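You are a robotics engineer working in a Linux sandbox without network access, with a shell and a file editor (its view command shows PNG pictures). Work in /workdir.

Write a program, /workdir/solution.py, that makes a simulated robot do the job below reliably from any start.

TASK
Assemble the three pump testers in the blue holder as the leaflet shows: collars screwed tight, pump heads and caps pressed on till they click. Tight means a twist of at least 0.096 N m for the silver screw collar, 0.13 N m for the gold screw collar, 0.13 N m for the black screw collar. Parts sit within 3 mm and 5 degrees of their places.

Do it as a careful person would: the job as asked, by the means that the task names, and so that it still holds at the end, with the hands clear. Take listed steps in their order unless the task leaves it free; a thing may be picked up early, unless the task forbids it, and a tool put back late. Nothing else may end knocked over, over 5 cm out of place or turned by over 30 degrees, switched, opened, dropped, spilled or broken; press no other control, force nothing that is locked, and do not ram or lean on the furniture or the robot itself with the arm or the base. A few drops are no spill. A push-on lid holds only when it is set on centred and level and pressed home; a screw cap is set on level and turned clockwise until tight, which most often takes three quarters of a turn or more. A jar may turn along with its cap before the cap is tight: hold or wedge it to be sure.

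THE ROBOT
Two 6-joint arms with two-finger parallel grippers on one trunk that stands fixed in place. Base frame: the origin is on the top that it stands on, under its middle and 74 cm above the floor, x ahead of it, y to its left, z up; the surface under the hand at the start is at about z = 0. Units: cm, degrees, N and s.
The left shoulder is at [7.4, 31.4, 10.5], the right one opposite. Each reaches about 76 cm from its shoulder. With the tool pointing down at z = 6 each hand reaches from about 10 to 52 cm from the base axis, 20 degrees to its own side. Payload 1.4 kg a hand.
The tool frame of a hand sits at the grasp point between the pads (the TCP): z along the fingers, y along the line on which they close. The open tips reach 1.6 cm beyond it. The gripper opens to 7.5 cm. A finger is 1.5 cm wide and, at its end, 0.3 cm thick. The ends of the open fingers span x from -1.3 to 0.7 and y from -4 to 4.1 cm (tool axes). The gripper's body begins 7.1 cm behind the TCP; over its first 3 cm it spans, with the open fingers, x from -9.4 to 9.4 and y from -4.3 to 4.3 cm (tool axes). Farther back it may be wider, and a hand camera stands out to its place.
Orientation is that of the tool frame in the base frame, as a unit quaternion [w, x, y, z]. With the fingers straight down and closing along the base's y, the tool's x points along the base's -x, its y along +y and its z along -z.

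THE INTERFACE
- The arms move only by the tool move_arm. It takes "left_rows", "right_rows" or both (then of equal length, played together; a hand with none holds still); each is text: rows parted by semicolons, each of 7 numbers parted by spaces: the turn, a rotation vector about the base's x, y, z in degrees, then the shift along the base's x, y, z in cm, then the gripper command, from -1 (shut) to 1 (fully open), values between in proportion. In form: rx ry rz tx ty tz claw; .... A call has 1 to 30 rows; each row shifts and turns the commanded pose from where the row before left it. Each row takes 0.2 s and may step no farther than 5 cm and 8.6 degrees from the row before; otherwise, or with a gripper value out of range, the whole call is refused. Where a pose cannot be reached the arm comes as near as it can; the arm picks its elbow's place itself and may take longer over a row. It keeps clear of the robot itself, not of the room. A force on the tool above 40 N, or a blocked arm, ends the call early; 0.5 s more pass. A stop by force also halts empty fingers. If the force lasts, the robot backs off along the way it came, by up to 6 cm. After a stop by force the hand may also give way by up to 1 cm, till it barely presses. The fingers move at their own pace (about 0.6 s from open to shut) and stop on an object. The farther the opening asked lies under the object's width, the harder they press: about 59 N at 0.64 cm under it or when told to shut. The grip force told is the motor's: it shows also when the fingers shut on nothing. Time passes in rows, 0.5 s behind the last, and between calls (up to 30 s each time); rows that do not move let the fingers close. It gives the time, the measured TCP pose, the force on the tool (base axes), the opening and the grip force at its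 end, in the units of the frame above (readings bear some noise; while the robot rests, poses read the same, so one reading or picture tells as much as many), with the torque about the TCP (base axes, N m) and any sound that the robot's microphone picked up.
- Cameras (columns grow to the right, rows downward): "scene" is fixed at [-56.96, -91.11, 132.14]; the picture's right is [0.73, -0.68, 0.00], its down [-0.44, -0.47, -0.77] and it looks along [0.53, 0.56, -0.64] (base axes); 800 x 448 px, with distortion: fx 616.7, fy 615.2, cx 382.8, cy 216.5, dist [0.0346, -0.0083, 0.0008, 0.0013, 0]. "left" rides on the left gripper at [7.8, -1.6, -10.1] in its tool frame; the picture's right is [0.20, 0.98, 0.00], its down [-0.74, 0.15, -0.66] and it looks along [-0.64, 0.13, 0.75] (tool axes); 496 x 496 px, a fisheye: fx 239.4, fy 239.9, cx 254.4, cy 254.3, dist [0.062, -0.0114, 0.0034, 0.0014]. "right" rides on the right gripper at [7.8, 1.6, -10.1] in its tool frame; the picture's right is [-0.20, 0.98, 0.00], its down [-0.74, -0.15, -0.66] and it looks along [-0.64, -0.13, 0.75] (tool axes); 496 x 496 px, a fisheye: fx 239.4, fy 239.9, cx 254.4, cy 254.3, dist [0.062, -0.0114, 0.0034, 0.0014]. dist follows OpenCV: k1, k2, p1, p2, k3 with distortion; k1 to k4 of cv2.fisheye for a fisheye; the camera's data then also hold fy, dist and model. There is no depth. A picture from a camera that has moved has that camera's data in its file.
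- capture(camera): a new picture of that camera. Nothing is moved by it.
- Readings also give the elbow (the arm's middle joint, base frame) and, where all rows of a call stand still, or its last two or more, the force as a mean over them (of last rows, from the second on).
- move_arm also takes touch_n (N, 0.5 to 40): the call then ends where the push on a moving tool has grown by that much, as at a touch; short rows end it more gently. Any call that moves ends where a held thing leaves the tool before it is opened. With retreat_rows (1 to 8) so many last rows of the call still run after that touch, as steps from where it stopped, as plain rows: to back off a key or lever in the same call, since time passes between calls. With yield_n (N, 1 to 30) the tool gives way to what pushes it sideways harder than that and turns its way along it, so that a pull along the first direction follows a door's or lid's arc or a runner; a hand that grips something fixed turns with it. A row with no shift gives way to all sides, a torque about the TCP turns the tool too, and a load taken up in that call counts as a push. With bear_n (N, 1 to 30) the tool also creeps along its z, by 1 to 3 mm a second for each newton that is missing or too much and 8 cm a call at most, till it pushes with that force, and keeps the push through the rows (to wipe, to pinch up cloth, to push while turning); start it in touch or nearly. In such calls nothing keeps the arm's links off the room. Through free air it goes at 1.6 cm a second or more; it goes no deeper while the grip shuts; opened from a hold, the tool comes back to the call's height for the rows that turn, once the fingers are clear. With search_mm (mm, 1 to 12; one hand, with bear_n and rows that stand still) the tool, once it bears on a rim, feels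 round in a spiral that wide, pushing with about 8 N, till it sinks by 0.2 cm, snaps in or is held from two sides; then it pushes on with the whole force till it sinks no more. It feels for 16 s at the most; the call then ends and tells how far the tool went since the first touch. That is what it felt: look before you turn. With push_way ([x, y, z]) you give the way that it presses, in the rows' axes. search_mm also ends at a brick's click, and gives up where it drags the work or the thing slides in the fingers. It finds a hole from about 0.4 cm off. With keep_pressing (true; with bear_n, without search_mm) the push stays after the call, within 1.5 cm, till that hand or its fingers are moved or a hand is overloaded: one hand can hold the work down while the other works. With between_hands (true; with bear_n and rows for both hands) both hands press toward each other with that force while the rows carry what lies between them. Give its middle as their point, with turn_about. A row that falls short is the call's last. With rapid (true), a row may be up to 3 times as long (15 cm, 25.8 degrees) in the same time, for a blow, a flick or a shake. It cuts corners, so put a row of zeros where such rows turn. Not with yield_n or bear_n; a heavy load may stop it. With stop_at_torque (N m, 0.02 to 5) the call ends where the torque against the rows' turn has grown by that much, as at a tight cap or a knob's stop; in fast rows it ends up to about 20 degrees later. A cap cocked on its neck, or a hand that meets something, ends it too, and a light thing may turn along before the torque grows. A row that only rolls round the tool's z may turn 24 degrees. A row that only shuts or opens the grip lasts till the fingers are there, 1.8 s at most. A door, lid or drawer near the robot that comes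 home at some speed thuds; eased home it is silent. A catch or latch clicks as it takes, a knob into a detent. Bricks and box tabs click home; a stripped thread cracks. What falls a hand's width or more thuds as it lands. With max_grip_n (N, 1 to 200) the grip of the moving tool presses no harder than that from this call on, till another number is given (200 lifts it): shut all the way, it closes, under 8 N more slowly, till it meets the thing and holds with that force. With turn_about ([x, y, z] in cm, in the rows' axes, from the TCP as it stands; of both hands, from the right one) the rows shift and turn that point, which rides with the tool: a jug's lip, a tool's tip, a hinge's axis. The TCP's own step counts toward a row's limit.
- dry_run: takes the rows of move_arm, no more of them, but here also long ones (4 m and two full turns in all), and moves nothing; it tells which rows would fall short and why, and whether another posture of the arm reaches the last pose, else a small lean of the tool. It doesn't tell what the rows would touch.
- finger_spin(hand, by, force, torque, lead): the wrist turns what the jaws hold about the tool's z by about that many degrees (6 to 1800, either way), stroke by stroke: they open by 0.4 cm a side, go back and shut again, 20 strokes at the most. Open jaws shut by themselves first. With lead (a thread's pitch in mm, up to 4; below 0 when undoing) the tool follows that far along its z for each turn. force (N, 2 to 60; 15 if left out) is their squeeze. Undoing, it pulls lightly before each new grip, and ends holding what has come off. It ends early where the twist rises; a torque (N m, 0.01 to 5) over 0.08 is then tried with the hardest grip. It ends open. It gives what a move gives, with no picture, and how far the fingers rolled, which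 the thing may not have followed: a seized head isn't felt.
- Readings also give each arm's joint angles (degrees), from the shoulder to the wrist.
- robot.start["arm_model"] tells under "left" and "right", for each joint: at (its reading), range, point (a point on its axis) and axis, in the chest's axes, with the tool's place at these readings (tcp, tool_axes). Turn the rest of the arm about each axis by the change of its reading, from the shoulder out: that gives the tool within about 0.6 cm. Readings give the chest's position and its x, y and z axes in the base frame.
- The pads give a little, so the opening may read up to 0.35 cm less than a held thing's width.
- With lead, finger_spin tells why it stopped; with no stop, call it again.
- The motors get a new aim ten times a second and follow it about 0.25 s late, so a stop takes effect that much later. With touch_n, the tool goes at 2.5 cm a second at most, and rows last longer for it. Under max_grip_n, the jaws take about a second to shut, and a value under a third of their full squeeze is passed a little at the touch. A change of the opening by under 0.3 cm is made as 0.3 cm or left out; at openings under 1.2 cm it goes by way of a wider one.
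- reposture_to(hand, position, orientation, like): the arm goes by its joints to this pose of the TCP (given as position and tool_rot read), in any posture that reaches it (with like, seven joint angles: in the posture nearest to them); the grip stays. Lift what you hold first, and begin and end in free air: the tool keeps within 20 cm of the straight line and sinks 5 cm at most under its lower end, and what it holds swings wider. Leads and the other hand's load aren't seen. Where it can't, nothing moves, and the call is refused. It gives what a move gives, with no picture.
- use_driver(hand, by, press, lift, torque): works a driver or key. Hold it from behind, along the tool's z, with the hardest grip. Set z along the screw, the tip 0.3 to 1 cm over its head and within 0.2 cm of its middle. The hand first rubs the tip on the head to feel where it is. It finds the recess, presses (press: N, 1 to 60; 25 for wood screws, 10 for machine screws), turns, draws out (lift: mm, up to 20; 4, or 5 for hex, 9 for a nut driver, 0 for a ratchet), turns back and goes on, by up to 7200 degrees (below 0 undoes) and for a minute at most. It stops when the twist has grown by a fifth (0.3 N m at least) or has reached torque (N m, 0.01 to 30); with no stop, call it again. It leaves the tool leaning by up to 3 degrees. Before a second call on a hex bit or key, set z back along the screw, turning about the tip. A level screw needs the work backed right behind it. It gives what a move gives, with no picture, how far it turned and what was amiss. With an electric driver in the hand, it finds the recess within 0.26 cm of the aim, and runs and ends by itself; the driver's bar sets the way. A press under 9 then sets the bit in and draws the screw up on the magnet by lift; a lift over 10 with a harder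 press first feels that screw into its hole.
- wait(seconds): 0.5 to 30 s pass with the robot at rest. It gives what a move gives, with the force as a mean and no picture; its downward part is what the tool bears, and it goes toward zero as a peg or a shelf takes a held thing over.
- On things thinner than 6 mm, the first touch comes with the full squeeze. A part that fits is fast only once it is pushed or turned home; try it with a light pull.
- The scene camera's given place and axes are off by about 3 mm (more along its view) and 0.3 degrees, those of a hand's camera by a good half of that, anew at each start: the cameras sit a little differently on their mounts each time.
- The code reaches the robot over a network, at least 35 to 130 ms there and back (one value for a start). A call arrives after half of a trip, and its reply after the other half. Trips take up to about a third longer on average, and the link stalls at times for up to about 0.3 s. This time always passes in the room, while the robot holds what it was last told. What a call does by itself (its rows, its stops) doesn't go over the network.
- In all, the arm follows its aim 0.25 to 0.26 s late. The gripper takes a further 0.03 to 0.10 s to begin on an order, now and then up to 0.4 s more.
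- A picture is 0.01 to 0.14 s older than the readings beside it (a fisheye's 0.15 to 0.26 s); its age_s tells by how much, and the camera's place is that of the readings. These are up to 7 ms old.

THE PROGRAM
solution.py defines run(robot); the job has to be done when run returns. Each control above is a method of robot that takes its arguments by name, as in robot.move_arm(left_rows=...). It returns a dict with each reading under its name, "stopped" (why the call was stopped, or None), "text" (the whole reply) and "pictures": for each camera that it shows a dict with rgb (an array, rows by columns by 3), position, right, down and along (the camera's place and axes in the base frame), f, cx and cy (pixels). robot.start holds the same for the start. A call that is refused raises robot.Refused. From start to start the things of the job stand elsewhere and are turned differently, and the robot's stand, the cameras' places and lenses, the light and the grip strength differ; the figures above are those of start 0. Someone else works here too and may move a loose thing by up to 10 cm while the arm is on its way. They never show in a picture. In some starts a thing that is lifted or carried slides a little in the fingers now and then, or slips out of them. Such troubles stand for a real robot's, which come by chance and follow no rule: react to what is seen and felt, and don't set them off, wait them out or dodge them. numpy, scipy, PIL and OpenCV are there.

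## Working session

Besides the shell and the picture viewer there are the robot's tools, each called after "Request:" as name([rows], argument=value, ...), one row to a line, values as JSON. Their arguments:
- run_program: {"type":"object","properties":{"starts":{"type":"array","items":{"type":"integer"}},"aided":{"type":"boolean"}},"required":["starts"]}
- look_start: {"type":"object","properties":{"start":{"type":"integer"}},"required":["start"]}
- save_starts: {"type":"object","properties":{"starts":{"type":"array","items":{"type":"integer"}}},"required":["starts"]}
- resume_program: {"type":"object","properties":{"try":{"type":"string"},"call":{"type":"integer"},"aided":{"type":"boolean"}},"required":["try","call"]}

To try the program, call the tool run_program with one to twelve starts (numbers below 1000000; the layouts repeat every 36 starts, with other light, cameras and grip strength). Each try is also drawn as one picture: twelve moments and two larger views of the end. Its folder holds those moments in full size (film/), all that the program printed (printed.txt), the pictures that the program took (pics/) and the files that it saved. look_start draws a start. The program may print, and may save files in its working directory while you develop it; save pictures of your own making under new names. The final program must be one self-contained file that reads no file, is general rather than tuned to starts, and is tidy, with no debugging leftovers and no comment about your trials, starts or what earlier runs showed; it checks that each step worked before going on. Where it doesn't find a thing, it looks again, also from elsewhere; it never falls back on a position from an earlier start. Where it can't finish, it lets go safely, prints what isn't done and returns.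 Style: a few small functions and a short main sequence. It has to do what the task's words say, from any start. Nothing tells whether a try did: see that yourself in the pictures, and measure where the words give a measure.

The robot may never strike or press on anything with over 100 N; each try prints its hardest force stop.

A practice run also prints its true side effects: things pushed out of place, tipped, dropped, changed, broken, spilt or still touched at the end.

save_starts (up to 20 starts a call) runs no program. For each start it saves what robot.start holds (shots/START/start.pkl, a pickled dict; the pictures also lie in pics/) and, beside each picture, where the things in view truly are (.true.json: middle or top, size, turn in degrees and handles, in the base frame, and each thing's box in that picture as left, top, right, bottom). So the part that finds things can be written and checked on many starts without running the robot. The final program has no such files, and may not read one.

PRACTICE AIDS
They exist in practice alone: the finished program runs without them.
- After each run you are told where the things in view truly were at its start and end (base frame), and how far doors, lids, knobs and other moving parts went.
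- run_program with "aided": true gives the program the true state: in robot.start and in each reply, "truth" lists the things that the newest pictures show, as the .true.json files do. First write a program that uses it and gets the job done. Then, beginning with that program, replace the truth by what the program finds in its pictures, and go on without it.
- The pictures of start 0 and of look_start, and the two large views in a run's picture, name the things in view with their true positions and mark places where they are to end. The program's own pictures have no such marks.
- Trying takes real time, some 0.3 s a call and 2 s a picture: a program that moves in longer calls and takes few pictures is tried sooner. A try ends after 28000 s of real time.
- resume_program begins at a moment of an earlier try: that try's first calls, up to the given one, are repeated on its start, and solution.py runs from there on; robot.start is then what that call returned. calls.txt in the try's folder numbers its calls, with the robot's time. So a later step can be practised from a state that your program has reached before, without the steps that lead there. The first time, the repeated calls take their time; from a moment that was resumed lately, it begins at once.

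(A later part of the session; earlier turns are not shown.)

Request:
run_program(starts=[67,42,46,62,41,44,47,49,55], aided=true)

```text
start 67: the program ran to its end; ended at 1173 s after 697 calls; force stops 1, the hardest at 40 N; side effects: pt pump foundation is still touched; picture: runs/032_start67/film.png
truly, at the start (base frame, cm): serum tester bottle middle [16.8, -20.3, 4.1], turned -163.0 degrees; short dip tube pump middle [38.0, 43.0, 8.5], turned -90.0 degrees; foundation tester bottle middle [15.4, 5.1, 4.6], turned -149.0 degrees; medium dip tube pump middle [38.0, 55.0, 8.0], turned -90.0 degrees; cleanser tester bottle middle [26.5, -0.4, 5.3], turned 115.0 degrees; long dip tube pump middle [38.0, 49.0, 7.3], turned -90.0 degrees; silver screw collar middle [34.3, -8.3, 0.9], turned -130.0 degrees; silver pump head middle [17.8, 32.5, 0.8], turned 70.0 degrees; silver rimmed cap middle [17.3, 16.5, 1.4], turned -56.0 degrees; gold screw collar middle [6.6, -7.1, 0.9], turned -112.0 degrees; gold pump head middle [36.2, 66.7, 0.8], turned 57.0 degrees; gold rimmed cap middle [22.7, 38.0, 1.6], turned -87.0 degrees; black screw collar middle [35.3, -2.9, 0.9], turned -85.0 degrees; black pump head middle [12.9, 26.7, 0.8], turned -108.0 degrees; black rimmed cap middle [23.9, 9.6, 1.8], turned 166.0 degrees; carton leaflet middle [50.6, 41.0, 13.3], turned 90.0 degrees
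truly, at the end (base frame, cm): serum tester bottle middle [31.6, 26.5, 4.7], turned -93.0 degrees; short dip tube pump middle [31.5, 26.5, 6.5], turned -137.0 degrees; foundation tester bottle middle [31.7, 17.9, 5.2], turned -90.0 degrees; medium dip tube pump middle [31.7, 17.9, 7.0], turned 167.0 degrees; cleanser tester bottle middle [31.6, 9.5, 5.9], turned 88.0 degrees; long dip tube pump middle [31.6, 9.5, 7.6], turned -170.0 degrees; silver screw collar middle [31.6, 26.5, 8.4], turned -81.0 degrees; silver pump head middle [17.8, 32.5, 0.8], turned 70.0 degrees; silver rimmed cap middle [17.3, 16.5, 1.4], turned -56.0 degrees; gold screw collar middle [31.6, 17.9, 9.9], turned 67.0 degrees; gold pump head middle [36.2, 66.7, 0.8], turned 57.0 degrees; gold rimmed cap middle [22.7, 38.0, 1.6], turned -87.0 degrees; black screw collar middle [31.6, 9.5, 10.8], turned -80.0 degrees; black rimmed cap middle [23.9, 9.6, 1.8], turned 166.0 degrees; carton leaflet middle [50.6, 41.0, 13.3], turned 90.0 degrees; tester leaflet middle [53.4, -5.0, 13.3], turned -90.0 degrees
[635 1059] Trying again: the fingers do not hold the foundation collar.
[647 1086] Trying again: the fingers do not hold the foundation collar.
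[657 1104] Trying again: the fingers do not hold the foundation collar.
[666 1119] Trying again: the fingers do not hold the foundation collar.
[675 1133] Trying again: the fingers do not hold the foundation collar.
[686 1154] Trying again: the fingers do not hold the foundation collar.
[697 1174] Trying again: the fingers do not hold the foundation collar.
[697 1174] DEV ABORT
[697 1174] fbo0 cbo0 sbo0 spu0 fpu0 cpu0 sco5 cco2 cpu 54

start 42: the program ran to its end; ended at 2154 s after 1154 calls; force stops 0; side effects: none; picture: runs/032_start42/film.png
truly, at the start (base frame, cm): serum tester bottle middle [26.8, -8.1, 4.1], turned -91.0 degrees; short dip tube pump middle [33.0, 38.0, 8.5], turned -90.0 degrees; foundation tester bottle middle [15.7, -29.5, 4.6], turned 4.0 degrees; medium dip tube pump middle [33.0, 50.0, 8.0], turned -90.0 degrees; cleanser tester bottle middle [17.4, -11.5, 5.3], turned -152.0 degrees; long dip tube pump middle [33.0, 44.0, 7.3], turned -90.0 degrees; silver screw collar middle [23.7, -16.8, 0.9], turned 126.0 degrees; silver pump head middle [33.0, 18.7, 0.8], turned -5.0 degrees; silver rimmed cap middle [16.6, 0.3, 1.4], turned -160.0 degrees; gold screw collar middle [12.0, 16.2, 0.9], turned -86.0 degrees; gold pump head middle [18.4, 15.3, 0.8], turned 51.0 degrees; gold rimmed cap middle [25.4, 56.3, 1.6], turned -172.0 degrees; black screw collar middle [34.6, -0.9, 0.9], turned 162.0 degrees; black pump head middle [13.2, 24.9, 0.8], turned 177.0 degrees; black rimmed cap middle [33.0, 7.8, 1.8], turned -114.0 degrees; tester leaflet middle [49.3, -13.3, 13.3], turned -91.0 degrees
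truly, at the end (base frame, cm): serum tester bottle middle [26.7, 21.4, 4.7], turned -90.0 degrees; foundation tester bottle middle [26.6, 13.0, 5.2], turned -90.0 degrees; medium dip tube pump middle [26.6, 13.0, 6.9], turned -172.0 degrees; cleanser tester bottle middle [26.6, 4.6, 5.9], turned -90.0 degrees; long dip tube pump middle [26.6, 4.6, 7.6], turned 176.0 degrees; silver screw collar middle [26.7, 21.4, 8.4], turned 164.0 degrees; silver pump head middle [26.7, 21.4, 11.4], turned -58.0 degrees; silver rimmed cap middle [26.7, 21.4, 10.4], turned 117.0 degrees; gold screw collar middle [26.6, 13.0, 9.4], turned -75.0 degrees; gold pump head middle [26.6, 13.0, 12.4], turned 59.0 degrees; gold rimmed cap middle [26.6, 13.0, 11.4], turned -167.0 degrees; black screw collar middle [26.6, 4.6, 10.8], turned 156.0 degrees; black pump head middle [26.6, 4.6, 13.8], turned 67.0 degrees; black rimmed cap middle [26.6, 4.6, 12.8], turned -53.0 degrees; carton leaflet middle [45.6, 36.0, 13.3], turned 90.0 degrees
[179 328] Trying again: the foundation bottle lies otherwise than thought.
[733 1291] Trying again: the fingers are held up on their way to the cleanser head.
[735 1307] Trying again: the left arm was stopped on its way: None.
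[804 1448] Trying again: the cleanser head does not go in.
[1011 1879] Trying again: the fingers are held up on their way to the cleanser cap.
[1128 2104] Trying again: the cleanser cap does not click.
[1154 2154] All three testers are assembled.
[1154 2154] sbo0 cbo0 fbo0 spu0 fpu0 cpu0 sco0 fco0 cco2 fhe0 she0 ! ! ! che0 fca0 sca4 cca0 cpu 215

start 46: the program ran to its end; ended at 2039 s after 1126 calls; force stops 0; side effects: none; picture: runs/032_start46/film.png
truly, at the start (base frame, cm): serum tester bottle middle [24.1, -26.4, 4.1], turned -158.0 degrees; short dip tube pump middle [38.0, 33.0, 8.5], turned -90.0 degrees; foundation tester bottle middle [9.6, -9.5, 4.6], turned 66.0 degrees; medium dip tube pump middle [38.0, 45.0, 8.0], turned -90.0 degrees; cleanser tester bottle middle [32.4, -36.8, 5.3], turned 13.0 degrees; long dip tube pump middle [38.0, 39.0, 7.3], turned -90.0 degrees; silver screw collar middle [17.6, 2.5, 0.9], turned -120.0 degrees; silver pump head middle [16.4, 15.8, 0.8], turned 91.0 degrees; silver rimmed cap middle [18.5, 36.5, 1.4], turned -140.0 degrees; gold screw collar middle [32.9, -16.0, 0.9], turned 7.0 degrees; gold pump head middle [12.5, 22.6, 0.8], turned -165.0 degrees; gold rimmed cap middle [9.2, 3.5, 1.6], turned 76.0 degrees; black screw collar middle [19.1, -3.2, 0.9], turned -174.0 degrees; black pump head middle [29.6, 42.7, 0.8], turned -31.0 degrees; black rimmed cap middle [24.0, 6.2, 1.8], turned 70.0 degrees; tester leaflet middle [54.7, -14.1, 13.3], turned -88.0 degrees
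truly, at the end (base frame, cm): serum tester bottle middle [31.6, 16.5, 4.7], turned -90.0 degrees; short dip tube pump middle [31.6, 16.5, 6.5], turned -111.0 degrees; foundation tester bottle middle [31.6, 7.9, 5.2], turned 90.0 degrees; cleanser tester bottle middle [31.7, -0.5, 5.9], turned 90.0 degrees; silver screw collar middle [31.6, 16.5, 8.4], turned -98.0 degrees; silver pump head middle [31.6, 16.5, 11.4], turned 125.0 degrees; silver rimmed cap middle [31.6, 16.5, 10.4], turned 96.0 degrees; gold screw collar middle [31.6, 7.9, 9.4], turned 34.0 degrees; gold rimmed cap middle [31.6, 7.9, 11.4], turned -159.0 degrees; black screw collar middle [31.7, -0.5, 10.8], turned 171.0 degrees; black rimmed cap middle [31.7, -0.5, 12.8], turned 155.0 degrees; carton leaflet middle [50.6, 31.0, 13.3], turned 90.0 degrees
truly, parts that move: brown shipping carton back top flap turns from 90 (shut) to 0 (open) degrees: 0 at the start, 0 to 0 on the way, 0 at the end
[99 185] Trying again: the foundation bottle lies otherwise than thought.
[949 1680] Trying again: the foundation cap does not click.
[1102 1996] Trying again: the cleanser cap does not click.
[1126 2039] All three testers are assembled.
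[1126 2039] fbo0 cbo0 sbo0 spu0 fpu0 cpu0 sco5 cco2 fco2 she0 che0 fhe3 fca0 sca0 cca0 cpu 114

start 62: the program ran to its end; ended at 1444 s after 785 calls; force stops 0; side effects: none; picture: runs/032_start62/film.png
truly, at the start (base frame, cm): serum tester bottle middle [23.3, -3.5, 4.1], turned -11.0 degrees; short dip tube pump middle [38.0, 43.0, 8.5], turned -90.0 degrees; foundation tester bottle middle [12.6, -8.6, 4.6], turned 76.0 degrees; medium dip tube pump middle [38.0, 55.0, 8.0], turned -90.0 degrees; cleanser tester bottle middle [36.5, -4.7, 5.3], turned -144.0 degrees; long dip tube pump middle [38.0, 49.0, 7.3], turned -90.0 degrees; silver screw collar middle [34.7, -15.7, 0.9], turned -122.0 degrees; silver pump head middle [11.4, 23.7, 0.8], turned 169.0 degrees; silver rimmed cap middle [19.5, 30.7, 1.4], turned -161.0 degrees; gold screw collar middle [15.7, 11.4, 0.9], turned 78.0 degrees; gold pump head middle [15.3, 46.4, 0.8], turned 96.0 degrees; gold rimmed cap middle [20.3, 20.6, 1.6], turned 40.0 degrees; black screw collar middle [17.7, -18.1, 0.9], turned -41.0 degrees; black pump head middle [23.0, 40.8, 0.8], turned -46.0 degrees; black rimmed cap middle [27.8, -20.2, 1.8], turned 173.0 degrees; tester leaflet middle [51.7, -2.8, 13.3], turned -90.0 degrees
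truly, at the end (base frame, cm): serum tester bottle middle [31.6, 26.5, 4.7], turned 87.0 degrees; short dip tube pump middle [31.6, 26.5, 6.5], turned -130.0 degrees; foundation tester bottle middle [31.6, 18.0, 5.2], turned 88.0 degrees; medium dip tube pump middle [31.5, 18.0, 6.9], turned -178.0 degrees; cleanser tester bottle middle [31.6, 9.5, 5.9], turned -92.0 degrees; long dip tube pump middle [31.6, 9.5, 7.6], turned -175.0 degrees; silver screw collar middle [31.6, 26.5, 8.4], turned -94.0 degrees; silver pump head middle [11.4, 23.7, 0.8], turned 169.0 degrees; silver rimmed cap middle [19.5, 30.7, 1.4], turned -161.0 degrees; gold screw collar middle [31.6, 18.0, 9.4], turned 103.0 degrees; gold pump head middle [31.5, 18.0, 12.4], turned 14.0 degrees; gold rimmed cap middle [20.3, 20.6, 1.6], turned 40.0 degrees; black screw collar middle [31.6, 9.5, 10.8], turned -14.0 degrees; black pump head middle [31.6, 9.5, 13.8], turned -113.0 degrees; black rimmed cap middle [27.8, -20.2, 1.8], turned 173.0 degrees; tester leaflet middle [51.7, -2.8, 13.3], turned -90.0 degrees
truly, parts that move: brown shipping carton left top flap turns from 90 (shut) to 0 (open) degrees: 0 at the start, 0 to 0 on the way, 0 at the end; brown shipping carton left wall turns from 90 (shut) to 0 (open) degrees: 2 at the start, 2 to 2 on the way, 2 at the end; brown shipping carton back top flap turns from 90 (shut) to 0 (open) degrees: 0 at the start, 0 to 0 on the way, 0 at the end
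[779 1342] Trying again: no way to take hold of the serum head.
[780 1360] Trying again: no way to take hold of the serum head.
[781 1377] Trying again: no way to take hold of the serum head.
[782 1393] Trying again: no way to take hold of the serum head.
[783 1410] Trying again: no way to take hold of the serum head.
[784 1427] Trying again: no way to take hold of the serum head.
[785 1444] Trying again: no way to take hold of the serum head.
[785 1444] DEV ABORT
[785 1444] sbo0 ! fbo0 cbo0 spu0 fpu0 cpu0 fco5 cco0 sco0 fhe0 che0 cpu 168

start 41: the program ran to its end; ended at 384 s after 218 calls; force stops 0; side effects: none; picture: runs/032_start41/film.png
truly, at the start (base frame, cm): short dip tube pump middle [38.0, 3.0, 8.5], turned -90.0 degrees; foundation tester bottle middle [31.8, -52.7, 4.6], turned -44.0 degrees; medium dip tube pump middle [38.0, 15.0, 8.0], turned -90.0 degrees; cleanser tester bottle middle [48.5, -71.5, 5.3], turned 115.0 degrees; long dip tube pump middle [38.0, 9.0, 7.3], turned -90.0 degrees; silver screw collar middle [37.0, -21.8, 0.9], turned 166.0 degrees; silver rimmed cap middle [30.7, -0.5, 1.4], turned 75.0 degrees; gold screw collar middle [18.8, -44.7, 0.9], turned -172.0 degrees; gold pump head middle [15.6, -14.3, 0.8], turned -82.0 degrees; gold rimmed cap middle [22.5, -3.5, 1.6], turned -86.0 degrees; black screw collar middle [39.4, -30.4, 0.9], turned -51.0 degrees; black pump head middle [18.0, 6.7, 0.8], turned 109.0 degrees; black rimmed cap middle [14.3, -52.1, 1.8], turned 44.0 degrees; tester leaflet middle [53.9, -44.5, 13.3], turned -90.0 degrees; carton leaflet middle [50.6, 1.0, 13.3], turned 90.0 degrees; brown shipping carton back top flap middle [70.1, -15.5, 1.1], turned to 0.0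 degrees (shut 90.0, open 0.0)
truly, at the end (base frame, cm): serum tester bottle middle [14.6, -22.8, 4.1], turned 43.0 degrees; short dip tube pump middle [38.0, 3.0, 8.5], turned -90.0 degrees; foundation tester bottle middle [31.8, -52.7, 4.6], turned -44.0 degrees; medium dip tube pump middle [38.0, 15.0, 8.0], turned -90.0 degrees; cleanser tester bottle middle [48.5, -71.5, 5.3], turned 115.0 degrees; long dip tube pump middle [38.0, 9.0, 7.3], turned -90.0 degrees; silver pump head middle [6.7, 8.5, 0.8], turned 70.0 degrees; silver rimmed cap middle [30.7, -0.5, 1.4], turned 75.0 degrees; gold screw collar middle [18.8, -44.7, 0.9], turned -172.0 degrees; gold rimmed cap middle [22.5, -3.5, 1.6], turned -86.0 degrees; black rimmed cap middle [14.3, -52.1, 1.8], turned 44.0 degrees; tester leaflet middle [53.9, -44.5, 13.3], turned -90.0 degrees
truly, parts that move: brown shipping carton back top flap turns from 90 (shut) to 0 (open) degrees: 0 at the start, 0 to 0 on the way, 0 at the end; brown shipping carton left top flap turns from 90 (shut) to 0 (open) degrees: 0 at the start, 0 to 0 on the way, 0 at the end; brown shipping carton front top flap turns from 90 (shut) to 0 (open) degrees: 0 at the start, 0 to 0 on the way, 0 at the end
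[216 373] Stopping: the serum collar is not to be found.
[218 384] Not done: serum bottle, foundation bottle, cleanser bottle, serum pump, foundation pump, cleanser pump, serum collar, foundation collar, cleanser collar, serum head, foundation head, cleanser head, serum cap, foundation cap, cleanser cap
[218 384] cpu 75

start 44: the program ran to its end; ended at 1495 s after 848 calls; force stops 0; side effects: none; picture: runs/032_start44/film.png
truly, at the start (base frame, cm): serum tester bottle middle [23.7, -30.2, 4.1], turned 106.0 degrees; short dip tube pump middle [38.0, 23.0, 8.5], turned -90.0 degrees; foundation tester bottle middle [24.4, -15.4, 4.6], turned 154.0 degrees; medium dip tube pump middle [38.0, 35.0, 8.0], turned -90.0 degrees; cleanser tester bottle middle [16.4, -46.8, 5.3], turned 94.0 degrees; long dip tube pump middle [38.0, 29.0, 7.3], turned -90.0 degrees; silver screw collar middle [19.0, -36.6, 0.9], turned 144.0 degrees; silver pump head middle [13.8, 33.4, 0.8], turned 65.0 degrees; silver rimmed cap middle [21.6, 14.8, 1.4], turned -132.0 degrees; gold screw collar middle [40.0, -10.9, 0.9], turned 102.0 degrees; gold pump head middle [13.1, 21.5, 0.8], turned 108.0 degrees; gold rimmed cap middle [14.9, 0.9, 1.6], turned -13.0 degrees; black screw collar middle [15.9, -11.7, 0.9], turned -18.0 degrees; black pump head middle [23.4, 32.3, 0.8], turned -111.0 degrees; black rimmed cap middle [31.9, -39.1, 1.8], turned 144.0 degrees; tester leaflet middle [54.1, -23.4, 13.3], turned -90.0 degrees
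truly, at the end (base frame, cm): serum tester bottle middle [31.6, 6.5, 4.7], turned 87.0 degrees; short dip tube pump middle [31.6, 6.5, 6.5], turned -120.0 degrees; foundation tester bottle middle [31.6, -2.0, 5.2], turned 88.0 degrees; cleanser tester bottle middle [31.6, -10.5, 5.9], turned 88.0 degrees; silver screw collar middle [31.6, 6.5, 8.4], turned 168.0 degrees; silver pump head middle [13.8, 33.4, 0.8], turned 65.0 degrees; silver rimmed cap middle [21.6, 14.8, 1.4], turned -132.0 degrees; gold screw collar middle [31.6, -2.0, 9.4], turned 110.0 degrees; gold pump head middle [31.6, -2.0, 12.4], turned 175.0 degrees; gold rimmed cap middle [14.9, 0.9, 1.6], turned -13.0 degrees; black screw collar middle [31.6, -10.5, 10.8], turned -52.0 degrees; black pump head middle [31.6, -10.5, 13.8], turned -148.0 degrees; black rimmed cap middle [31.9, -39.1, 1.8], turned 144.0 degrees; carton leaflet middle [50.6, 21.0, 13.3], turned 90.0 degrees; tester leaflet middle [54.1, -23.4, 13.3], turned -90.0 degrees
truly, parts that move: brown shipping carton back top flap turns from 90 (shut) to 0 (open) degrees: 0 at the start, 0 to 0 on the way, 0 at the end; brown shipping carton front top flap turns from 90 (shut) to 0 (open) degrees: 0 at the start, 0 to 0 on the way, 0 at the end; brown shipping carton left top flap turns from 90 (shut) to 0 (open) degrees: 0 at the start, 0 to 0 on the way, 0 at the end
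[744 1243] Trying again: the cleanser head does not click.
[808 1367] Trying again: the fingers are held up on their way to the serum head.
[815 1389] Trying again: the fingers are held up on their way to the serum head.
[826 1422] Trying again: the fingers are held up on their way to the serum head.
[833 1446] Trying again: the fingers are held up on their way to the serum head.
[840 1468] Trying again: the fingers are held up on their way to the serum head.
[848 1495] Trying again: the fingers are held up on their way to the serum head.
[848 1495] DEV ABORT
[848 1495] sbo0 fbo2 cbo4 spu0 fpu0 cpu0 sco0 fco5 cco2 che0 fhe1 cpu 136

start 47: the program ran to its end; ended at 2007 s after 1179 calls; force stops 0; side effects: none; picture: runs/032_start47/film.png
truly, at the start (base frame, cm): serum tester bottle middle [27.3, -28.5, 4.1], turned -153.0 degrees; short dip tube pump middle [38.0, 23.0, 8.5], turned -90.0 degrees; foundation tester bottle middle [36.9, -35.1, 4.6], turned 176.0 degrees; medium dip tube pump middle [38.0, 35.0, 8.0], turned -90.0 degrees; cleanser tester bottle middle [17.2, -34.3, 5.3], turned 176.0 degrees; long dip tube pump middle [38.0, 29.0, 7.3], turned -90.0 degrees; silver screw collar middle [21.6, -24.0, 0.9], turned 168.0 degrees; silver pump head middle [29.9, 38.4, 0.8], turned 80.0 degrees; silver rimmed cap middle [8.8, 4.9, 1.4], turned 167.0 degrees; gold screw collar middle [18.8, 2.8, 0.9], turned 45.0 degrees; gold pump head middle [29.1, 32.0, 0.8], turned -137.0 degrees; gold rimmed cap middle [33.1, 18.8, 1.6], turned -130.0 degrees; black screw collar middle [34.9, -25.4, 0.9], turned -11.0 degrees; black pump head middle [16.6, 10.9, 0.8], turned -87.0 degrees; black rimmed cap middle [20.2, -3.8, 1.8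], turned 103.0 degrees; tester leaflet middle [53.4, -25.0, 13.3], turned -90.0 degrees
truly, at the end (base frame, cm): serum tester bottle middle [31.6, 6.5, 4.7], turned -91.0 degrees; short dip tube pump middle [31.7, 6.5, 6.5], turned -95.0 degrees; foundation tester bottle middle [31.6, -2.0, 5.2], turned 90.0 degrees; cleanser tester bottle middle [31.6, -10.5, 5.9], turned 90.0 degrees; silver screw collar middle [31.6, 6.5, 8.4], turned -167.0 degrees; silver pump head middle [31.7, 6.5, 11.4], turned 9.0 degrees; silver rimmed cap middle [31.6, 6.5, 10.4], turned 94.0 degrees; gold screw collar middle [31.6, -2.0, 9.4], turned 17.0 degrees; gold pump head middle [31.6, -2.0, 12.4], turned 119.0 degrees; gold rimmed cap middle [31.6, -2.0, 11.4], turned 172.0 degrees; black screw collar middle [31.6, -10.5, 10.8], turned 13.0 degrees; black pump head middle [31.7, -10.5, 13.8], turned -92.0 degrees; black rimmed cap middle [31.6, -10.5, 12.8], turned -173.0 degrees; tester leaflet middle [53.4, -25.0, 13.3], turned -90.0 degrees
[1087 1831] Trying again: the foundation cap does not click.
[1179 2007] All three testers are assembled.
[1179 2007] sbo1 fbo2 cbo0 spu0 fpu0 cpu0 fco2 cco2 sco21 che0 she0 fhe0 cca1 fca0 sca0 cpu 92

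start 49: the program ran to its end; ended at 1911 s after 1082 calls; force stops 0; side effects: none; picture: runs/032_start49/film.png
truly, at the start (base frame, cm): serum tester bottle middle [26.4, -6.7, 4.1], turned -16.0 degrees; short dip tube pump middle [38.0, 43.0, 8.5], turned -90.0 degrees; foundation tester bottle middle [18.2, -27.0, 4.6], turned 115.0 degrees; medium dip tube pump middle [38.0, 55.0, 8.0], turned -90.0 degrees; cleanser tester bottle middle [23.7, 9.7, 5.3], turned -36.0 degrees; long dip tube pump middle [38.0, 49.0, 7.3], turned -90.0 degrees; silver screw collar middle [39.6, 12.0, 0.9], turned -109.0 degrees; silver pump head middle [23.6, 31.6, 0.8], turned -81.0 degrees; silver rimmed cap middle [17.9, 33.9, 1.4], turned -51.0 degrees; gold screw collar middle [8.3, -12.3, 0.9], turned 164.0 degrees; gold pump head middle [31.9, 37.1, 0.8], turned -163.0 degrees; gold rimmed cap middle [8.7, 48.8, 1.6], turned -58.0 degrees; black screw collar middle [37.9, 0.8, 0.9], turned 91.0 degrees; black pump head middle [22.0, 16.2, 0.8], turned 166.0 degrees; black rimmed cap middle [19.6, -3.4, 1.8], turned -106.0 degrees; carton leaflet middle [50.6, 41.0, 13.3], turned 90.0 degrees
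truly, at the end (base frame, cm): serum tester bottle middle [31.7, 26.4, 4.7], turned 90.0 degrees; short dip tube pump middle [31.7, 26.4, 6.5], turned -139.0 degrees; foundation tester bottle middle [31.6, 17.9, 5.2], turned -90.0 degrees; medium dip tube pump middle [31.6, 17.9, 6.9], turned -168.0 degrees; cleanser tester bottle middle [31.6, 9.5, 5.9], turned -91.0 degrees; long dip tube pump middle [31.6, 9.4, 7.6], turned -159.0 degrees; silver screw collar middle [31.7, 26.4, 8.4], turned -85.0 degrees; silver pump head middle [31.7, 26.4, 11.4], turned -94.0 degrees; silver rimmed cap middle [31.7, 26.4, 10.4], turned 99.0 degrees; gold screw collar middle [31.6, 17.9, 9.4], turned -151.0 degrees; gold pump head middle [31.6, 17.9, 12.4], turned -176.0 degrees; gold rimmed cap middle [31.6, 17.9, 11.4], turned -150.0 degrees; black screw collar middle [31.6, 9.5, 10.8], turned 90.0 degrees; black pump head middle [31.6, 9.4, 13.8], turned 159.0 degrees; black rimmed cap middle [31.6, 9.5, 12.8], turned 164.0 degrees; carton leaflet middle [50.6, 41.0, 13.3], turned 90.0 degrees
truly, parts that move: brown shipping carton back top flap turns from 90 (shut) to 0 (open) degrees: 0 at the start, 0 to 0 on the way, 0 at the end; brown shipping carton front top flap turns from 90 (shut) to 0 (open) degrees: 0 at the start, 0 to 0 on the way, 0 at the end
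[1082 1911] All three testers are assembled.
[1082 1911] sbo0 cbo2 fbo0 spu0 fpu0 cpu0 sco5 cco9 fco2 che0 she4 fhe0 cca1 fca2 sca0 cpu 95

start 55: the program ran to its end; ended at 1681 s after 984 calls; force stops 0; side effects: none; picture: runs/032_start55/film.png
truly, at the start (base frame, cm): serum tester bottle middle [21.0, -18.0, 4.1], turned -156.0 degrees; short dip tube pump middle [38.0, 38.0, 8.5], turned -90.0 degrees; foundation tester bottle middle [33.9, -39.7, 4.6], turned 45.0 degrees; medium dip tube pump middle [38.0, 50.0, 8.0], turned -90.0 degrees; cleanser tester bottle middle [31.0, -15.8, 5.3], turned -156.0 degrees; long dip tube pump middle [38.0, 44.0, 7.3], turned -90.0 degrees; silver screw collar middle [10.7, -9.3, 0.9], turned -125.0 degrees; silver pump head middle [29.2, 32.5, 0.8], turned 1.0 degrees; silver rimmed cap middle [16.9, 9.5, 1.4], turned 87.0 degrees; gold screw collar middle [27.9, -22.4, 0.9], turned 170.0 degrees; gold pump head middle [22.6, 34.9, 0.8], turned 28.0 degrees; gold rimmed cap middle [15.0, 16.7, 1.6], turned -100.0 degrees; black screw collar middle [13.9, 0.2, 0.9], turned 141.0 degrees; black pump head middle [19.5, 24.1, 0.8], turned 162.0 degrees; black rimmed cap middle [34.2, -28.4, 1.8], turned 40.0 degrees; tester leaflet middle [53.4, -10.0, 13.3], turned -90.0 degrees
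truly, at the end (base frame, cm): serum tester bottle middle [31.6, 21.5, 4.7], turned -91.0 degrees; short dip tube pump middle [31.7, 21.5, 6.5], turned -159.0 degrees; foundation tester bottle middle [31.6, 13.0, 5.2], turned 89.0 degrees; medium dip tube pump middle [31.6, 13.0, 6.9], turned -175.0 degrees; cleanser tester bottle middle [31.6, 4.6, 5.9], turned -90.0 degrees; long dip tube pump middle [31.6, 4.5, 7.6], turned -174.0 degrees; silver screw collar middle [31.6, 21.5, 8.4], turned -57.0 degrees; silver pump head middle [31.7, 21.5, 11.4], turned -10.0 degrees; silver rimmed cap middle [31.6, 21.5, 10.4], turned -138.0 degrees; gold screw collar middle [31.6, 13.0, 9.4], turned 178.0 degrees; gold pump head middle [31.6, 13.0, 12.4], turned -31.0 degrees; gold rimmed cap middle [31.6, 13.0, 11.4], turned -158.0 degrees; black screw collar middle [31.6, 4.6, 10.8], turned 170.0 degrees; black pump head middle [31.6, 4.5, 13.8], turned 132.0 degrees; black rimmed cap middle [31.6, 4.6, 12.8], turned -67.0 degrees; carton leaflet middle [50.6, 36.0, 13.3], turned 90.0 degrees
truly, parts that move: brown shipping carton back top flap turns from 90 (shut) to 0 (open) degrees: 0 at the start, 0 to 0 on the way, 0 at the end
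[831 1413] Trying again: the cleanser cap does not click.
[984 1681] All three testers are assembled.
[984 1681] cbo0 sbo0 fbo0 spu0 fpu0 cpu0 sco3 cco0 fco0 she2 fhe0 che0 cca0 sca0 fca5 cpu 70
```

```bash
cd /workdir; grep -n "PICK foundation collar" runs/032_start67/trace.txt | head -2; n=$(grep -n "PICK foundation collar" runs/032_start67/trace.txt | head -1 | cut -d: -f1); sed -n "$n,+110p" runs/032_start67/trace.txt | cut -c1-200
```

```text
558:[579 955] PICK foundation collar right at [ 6.5  -6.74  0.9 ] grasp 0 pitch 35 spin 135 score 0.75  T-B [-0.16 -0.1   0.  ] tilt 0/0
615:[638 1062] PICK foundation collar left at [31.48 18.1  10.81] grasp 0 pitch 15 spin 0 score 1.00  T-B [-0.24  0.16 -0.91] tilt 0/1
[579 955] PICK foundation collar right at [ 6.5  -6.74  0.9 ] grasp 0 pitch 35 spin 135 score 0.75  T-B [-0.16 -0.1   0.  ] tilt 0/0
[580 961]    travel left [18.29 47.73 21.48] miss [ 0.18  0.44 -0.09] q [ 54.81 -42.28 119.39  56.47  90.09  -4.1 ]
[581 967]    travel right [ 6.87 -7.1   6.29] miss [-0.15 -0.04 -0.49] q [ 75.6  -21.7  137.33  43.92  61.6  -59.  ]
[583 968] look approach right
[583 968]   fit locate foundation collar score 0.55 paint 0.85 moved [-0.44  0.    0.  ] rot [0. 0. 0.] T-B [ 0.28 -0.1   0.  ] (along 0.26 across -0.13) tilt 0/0
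[584 970]    settle approach [ 6.43 -7.1   6.29] miss [ 0.08  0.02 -0.06] rot [0.03 0.12 0.08] lines 1 bias [-0.35  0.23  0.   -0.03 -0.26 -0.41]
[585 974]    settle approach [ 6.43 -7.1   2.29] miss [ 0.02 -0.01 -0.07] rot [-0.32  0.1  -0.2 ] lines 1 bias [-0.37  0.39 -0.05 -0.01 -0.24 -0.32]
[586 974]   !! stopped in row 1 (right hand): the force on the tool passed its limit at 40 N (the readings are from after the stop); the commanded pose is now the measured one | stopped: stopped in ro
[586 974]    grip pick (0, 55) w 2.57 f 50.1
[588 975] look measure_hold right
[588 975]   fit measure_hold foundation collar score 0.41 paint 0.73 moved [-0.12  0.24  0.  ] rot [0. 0. 0.] T-B [ 0.37 -0.36  0.1 ] (along 0.52 across -0.00) tilt 1/0
[588 975]   HOLD foundation collar held [ 1.08 -0.09  2.05] T-B [ 0.11 -0.1  -0.02] (along 0.15 across -0.00) tilt 1/0
[589 977]    line lift [ 6.38 -7.02  6.42] f 0 miss [-0.07  0.05  0.01] rot [ 0.56 -0.12  0.36] F [-1.  -1.1 -1.6] w 2.57 
[589 977]    REGAIN lift [ 0.17 -0.43  0.36 -0.4  -0.07 -0.2 ]
[591 983]    travel right [31.14 18.02 16.1 ] miss [-0.19  0.43 -0.27] q [ 61.51  43.36  39.58  61.1   86.6  -10.4 ]
[593 984] look has_slid right
[593 984]   fit has_slid foundation collar score 0.55 paint 0.51 moved [-0.09  0.05  0.18] rot [ 0.72 -0.29 -0.  ] T-B [-0.   -0.22 -0.05] (along 0.21 across -0.08) tilt 1/1
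[593 984]   fit has_slid foundation collar score 0.44 paint 0.44 moved [0.   0.01 0.18] rot [ 0.69 -0.28 -0.  ] T-B [-0.1  -0.18 -0.05] (along 0.20 across 0.02) tilt 1/1
[594 985]    grip insert (0, 55) w 2.57 f 49.6
[596 990]    settle gauge [31.14 18.02 15.63] miss [ 0.07  0.04 -0.15] rot [ 0.05 -0.36 -0.1 ] lines 2 bias [ 0.04  0.05 -0.53  0.09 -0.14  0.14]
[598 991] look gauge right
[598 991]   as_seen gauge shift [-0.01  0.13  0.12] edges 56 
[598 991]   lean [-0.02 -1.35]
[600 996]    settle touch_down [30.03 18.49 15.75] miss [ 0.1  -0.31 -0.02] rot [-0.25 -0.08  0.09] lines 2 bias [-0.21 -0.48  0.35 -0.32 -0.22 -0.06]
[602 1000]    lower touch_down -> 4.35 at [ 0.19 -0.25  4.35] F [-1.3 -1.  -0.2] TRUE [0.33 1.05 4.6 ] tilt 1
[603 1001]    line touch_down [30.03 18.49 15.87] f 0 miss [-0.08  0.14 -0.35] rot [-0.37 -0.1   0.02] F [1.8 2.1 1.2] w 2.57 
[604 1002]    line gauge [31.14 17.7  15.87] f 0 miss [-0.12  0.06  0.22] rot [ 0.05 -0.22  0.06] F [4.5 9.7 4. ] w 2.57 
[604 1002]   GAUGE foundation collar e 0.42 TRUE [ 0.41 -0.04  4.9 ] tilt 0
[606 1007]    settle peck [31.14 17.7  14.65] miss [ 0.01  0.08 -0.37] rot [-0.04  0.02 -0.  ] lines 2 bias [-0.13 -0.07  0.31 -0.52 -0.24  0.02]
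[610 1015]    lower peck -> 1.52 at [0.12 0.   1.52] F [-1.6 -3.3 -2.2] TRUE [ 0.5 -0.1  2.2] tilt 1
[610 1015]   PECK foundation collar gate 2.70 -> -1.18 True at [0.12 0.  ] TRUE [ 0.5 -0.1  2.2] tilt 1
[612 1020]    settle peck [31.14 17.7  13.25] miss [0.04 0.22 0.19] rot [ 0.31 -0.33  0.11] lines 2 bias [-0.17 -0.06  0.28 -0.59 -0.21 -0.05]
[615 1025]    lower peck -> 0.98 at [-0.11  0.01  0.98] F [ 0.6 -0.1  0.7] TRUE [ 0.32 -0.02  1.6 ] tilt 2
[615 1025]   PECK foundation collar gate 1.40 -> -0.42 True at [-0.11  0.01] TRUE [ 0.32 -0.02  1.6 ] tilt 2
[616 1026]    lower goes_in -> 0.88 at [-0.21 -0.08  0.88] F [-0.8 -1.2  0.1] TRUE [ 0.18 -0.08  1.5 ] tilt 2
[616 1026]   INSERTED foundation collar True right e 0.42 at [ 0.09 -0.33  1.29] hops 0 TRUE [ 0.18 -0.08  1.5 ] tilt 2
[617 1028]    grip screw (0, np.float64(21.0)) w 2.57 f 20.5
[618 1029]     orbit -20 lag 0.03 Mz 0.09 miss [0.28 0.01 0.07] rot [ 0.13 -0.75 -0.15] F [1.7 1.2 2.5] w 2.57
[619 1030]     orbit -40 lag 0.06 Mz 0.07 miss [ 0.16 -0.17  0.14] rot [-0.02 -0.72 -0.27] F [-2.7 -8.6 -0.5] w 2.56
[620 1032]    push screw f 0 at [31.15 18.2  12.14] miss [-0.15  0.02 -0.06] rot [-0.06  0.05  0.06] F [-1.7 -4.6 -2.5] w 2.56 
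[621 1033]    grip screw (3.95,) w 3.96 f 0.0
[622 1035]     orbit 35 lag -0.05 Mz -0.09 miss [-0.23  0.15 -0.03] rot [-0.33  0.    0.14] F [-6.8 -8.1 -3.2] w 3.96
[623 1038]    settle screw [31.46 17.77 12.18] miss [-0.08 -0.04  0.11] rot [-0.1   0.02  0.02] lines 1 bias [-0.14 -0.06  0.13 -0.39 -0.18 -0.03]
[624 1040]    grip screw (0, np.float64(21.0)) w 2.54 f 17.9
[625 1041]     orbit 15 lag 0.14 Mz 0.04 miss [-0.02  0.08  0.25] rot [ 0.43  0.03 -0.22] F [-0.9 -1.7  0.7] w 2.54
[626 1043]     orbit -5 lag 0.14 Mz 0.12 miss [0.08 0.12 0.27] rot [ 0.47 -0.28 -0.35] F [3.3 4.9 4.9] w 2.54
[627 1044]     orbit -25 lag 0.11 Mz 0.11 miss [0.22 0.12 0.31] rot [ 0.74 -0.25 -0.32] F [ 0.3 -2.2  1.2] w 2.54
[628 1045]     orbit -40 lag 0.15 Mz 0.12 miss [0.22 0.12 0.33] rot [ 0.75 -0.72 -0.62] F [ 0.1 -0.5  1.7] w 2.54
[629 1046]    push screw f 0 at [31.09 17.88 11.92] miss [-0.14  0.05 -0.07] rot [ 0.03 -0.11  0.14] F [-2.5 -7.3 -1.4] w 2.54 
[630 1047]    grip screw (3.95,) w 3.93 f 0.0
[631 1050]     orbit 35 lag -0.04 Mz -0.08 miss [-0.16  0.2   0.02] rot [-0.15  0.14  0.05] F [-6.6 -8.6 -3.2] w 3.93
[634 1057]    settle screw [31.46 17.77 12.11] miss [-0.05  0.14 -0.63] rot [-0.31  0.19 -0.19] lines 3 bias [ 0.05  0.58 -0.37 -0.15 -0.14  0.21]
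[635 1059]    grip screw (0, np.float64(21.0)) w 1.07 f 17.9
[635 1059] Trying again: the fingers do not hold the foundation collar.
[636 1060]    push release f 0 at [31.48 17.67 12.76] miss [ 0.04 -0.   -0.  ] rot [ 0.05 -0.02 -0.04] F [-3.7 -6.  -3. ] w 1.07 
[637 1061]    grip release (2.27,) w 2.27 f 0.1
[638 1062]    line lift [31.52 17.7  13.45] f 0 miss [-0.13  0.09 -0.35] rot [-0.23  0.49  0.02] F [2.5 4.1 1.3] w 2.27 
[638 1062] PICK foundation collar left at [31.48 18.1  10.81] grasp 0 pitch 15 spin 0 score 1.00  T-B [-0.24  0.16 -0.91] tilt 0/1
[639 1068]    travel right [ 18.51 -47.73  21.54] miss [-0.37  0.08 -0.59] q [-54.43 -40.   117.54  55.43  90.12  -5.4 ]
[640 1073]    travel left [31.38 18.3  17.33] miss [-0.16  0.1   0.21] q [-25.7   -0.19  92.99  75.99  98.3   36.6 ]
[642 1074] look approach left
[642 1074]   fit locate foundation collar score 0.45 paint 0.34 moved [-0.38  0.58  0.  ] rot [0. 0. 0.] T-B [ 0.14 -0.42 -0.91] (along -0.44 across -0.05) tilt 0/1
[644 1079]    settle approach [31.   18.89 17.33] miss [-0.11  0.03  0.07] rot [-0.3  -0.25 -0.14] lines 2 bias [ 1.19 -1.12  0.27 -0.17  0.41  0.2 ]
[646 1084]    settle approach [31.   18.89 12.33] miss [-0.09  0.01 -0.01] rot [-0.02  0.11 -0.21] lines 2 bias [ 1.06 -1.32  0.48 -0.22  0.46  0.17]
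[647 1086]    grip pick (0, 55) w 1.01 f 50.3
[647 1086] Trying again: the fingers do not hold the foundation collar.
[648 1087]    push release f 0 at [31.18 18.91 12.49] miss [-0.01  0.01 -0.  ] rot [-0.01 -0.04  0.  ] F [-1.2  1.1 -0.1] w 1.01 
[649 1088]    grip release (2.21,) w 2.22 f 0.1
[650 1090]    line lift [31.18 18.9  17.  ] f 0 miss [0.07 0.01 0.17] rot [-0.04  0.24  0.03] F [-1.3  0.4 -1.6] w 2.22 
[650 1090] PICK foundation collar left at [31.1  18.69 10.81] grasp 0 pitch 15 spin 98 score 1.00  T-B [ 0.24 -0.42 -0.91] tilt 0/1
[651 1094]    travel left [30.89 18.55 17.33] miss [0.11 0.28 0.13] q [-24.31  -2.61  95.17  76.88  79.5  -57.5 ]
[653 1094] look approach left
[653 1094]   fit locate foundation collar score 0.38 paint 0.32 moved [ 0.07 -0.7   0.  ] rot [0. 0. 0.] T-B [ 0.17  0.28 -0.91] (along -0.28 across 0.19) tilt 0/1
[654 1097]    settle approach [30.96 17.85 17.33] miss [0.09 0.09 0.08] rot [ 1.75 -0.1   0.14] lines 1 bias [ 0.24 -0.51 -0.52  0.78 -0.54 -0.53]
[656 1103]    settle approach [30.96 17.85 12.33] miss [-0.03  0.01 -0.01] rot [ 0.23 -0.1  -0.04] lines 2 bias [ 0.16 -0.6  -0.28  0.62 -0.95 -0.53]
[657 1104]    grip pick (0, 55) w 1.04 f 50.0
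[657 1104] Trying again: the fingers do not hold the foundation collar.
[658 1105]    push release f 0 at [30.97 17.77 12.53] miss [ 0.03  0.05 -0.01] rot [0.01 0.   0.11] F [-2.   2.2 -2.1] w 1.04 
[659 1106]    grip release (2.24,) w 2.24 f 0.1
[660 1108]    line lift [30.98 17.78 17.03] f 0 miss [0.05 0.13 0.25] rot [0.45 0.26 0.13] F [-3.5  3.1 -4.7] w 2.24 
[660 1108] PICK foundation collar left at [31.17 17.99 10.81] grasp 0 pitch 15 spin 45 score 1.00  T-B [ 0.17  0.28 -0.91] tilt 0/1
[661 1110]    travel left [30.94 18.06 17.33] miss [ 0.23 -0.18  0.33] q [-26.32  -1.59  94.81  73.3   87.41  -8.6 ]
[663 1111] look approach left
[663 1111]   fit locate foundation collar score 0.36 paint 0.53 moved [-0.42  0.25  0.  ] rot [0. 0. 0.] T-B [ 0.59  0.03 -0.91] (along -0.54 across 0.22) tilt 0/1
[664 1114]    settle approach [30.52 18.31 17.33] miss [0.15 0.12 0.07] rot [-0.83 -0.81 -0.15] lines 1 bias [ 0.78 -1.48  0.47 -0.38 -0.39  0.13]
[665 1117]    settle approach [30.52 18.31 12.33] miss [ 0.04 -0.09  0.11] rot [ 0.13 -0.02 -0.04] lines 1 bias [ 0.67 -1.38  0.26 -0.24 -0.48  0.06]
[666 1119]    grip pick (0, 55) w 1.03 f 49.5
[666 1119] Trying again: the fingers do not hold the foundation collar.
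[667 1120]    push release f 0 at [30.58 18.44 12.5 ] miss [-0.   -0.01 -0.02] rot [-0.03 -0.03 -0.02] F [-1.9  1.4 -2.3] w 1.03 
[668 1121]    grip release (2.23,) w 2.24 f 0.0
[669 1123]    line lift [30.55 18.4  17.02] f 0 miss [-0.09  0.03 -0.2 ] rot [ 0.    0.24 -0.07] F [ 2.7 -2.3  3.3] w 2.24 
[669 1123] PICK foundation collar left at [30.75 18.23 10.81] grasp 0 pitch 15 spin 75 score 0.82  T-B [ 0.59  0.03 -0.91] tilt 0/1
[670 1125]    travel left [30.51 18.19 17.33] miss [ 0.06  0.15 -0.19] q [-25.91  -4.08  96.05  73.63  82.21 -36.2 ]
[672 1126] look approach left
[672 1126]   fit locate foundation collar score 0.38 paint 0.43 moved [ 0.1  -0.12  0.  ] rot [0. 0. 0.] T-B [ 0.49  0.15 -0.91] (along -0.50 across 0.10) tilt 0/1
[673 1128]    settle approach [30.61 18.07 17.33] miss [ 0.03  0.06 -0.09] rot [0.65 0.34 0.07] lines 1 bias [ 0.51 -0.83 -0.11  0.19 -0.95 -0.07]
[674 1132]    settle approach [30.61 18.07 12.33] miss [-0.05 -0.07  0.09] rot [-0.06 -0.17 -0.05] lines 1 bias [ 0.42 -0.93 -0.11  0.22 -0.98 -0.13]
[675 1133]    grip pick (0, 55) w 1.04 f 50.4
[675 1133] Trying again: the fingers do not hold the foundation collar.
[676 1134]    push release f 0 at [30.65 18.08 12.5 ] miss [ 0.02  0.04 -0.01] rot [0.01 0.02 0.1 ] F [-0.7 -0.3 -1.1] w 1.04 
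[677 1135]    grip release (2.24,) w 2.24 f 0.1
[678 1137]    line lift [30.66 18.09 17.01] f 0 miss [-0.1  -0.02  0.03] rot [ 0.1   0.23 -0.13] F [ 1.4 -0.6  0.5] w 2.24 
[678 1137] PICK foundation collar left at [30.85 18.12 10.81] grasp 0 pitch 20 spin 338 score 0.81  T-B [ 0.59  0.15 -0.91] tilt 0/1
[679 1141]    travel left [30.84 18.41 17.31] miss [-0.07  0.01 -0.06] q [-23.71  -2.62  94.73  78.95 105.51  60.69]
[681 1142] look approach left
[681 1142]   fit locate foundation collar score 0.38 paint 0.28 moved [0.58 0.76 0.  ] rot [0. 0. 0.] T-B [ 0.01 -0.61 -0.91] (along -0.61 across -0.02) tilt 0/1
[682 1144]    settle approach [31.42 19.17 17.31] miss [ 0.05 -0.04 -0.12] rot [-1.8   0.52  0.18] lines 1 bias [ 1.42 -0.98  0.28 -0.08  0.02  0.66]
[685 1152]    settle approach [31.42 19.17 12.31] miss [ 0.01 -0.06  0.  ] rot [-0.33  0.09 -0.12] lines 3 bias [ 1.5  -0.98  0.06  0.16  0.87  0.76]
[686 1154]    grip pick (0, 55) w 1.01 f 50.1
[686 1154] Trying again: the fingers do not hold the foundation collar.
[687 1155]    push release f 0 at [31.57 19.21 12.49] miss [-0.   -0.01  0.  ] rot [-0.01 -0.   -0.01] F [-1.7  0.2 -0.1] w 1.01 
```

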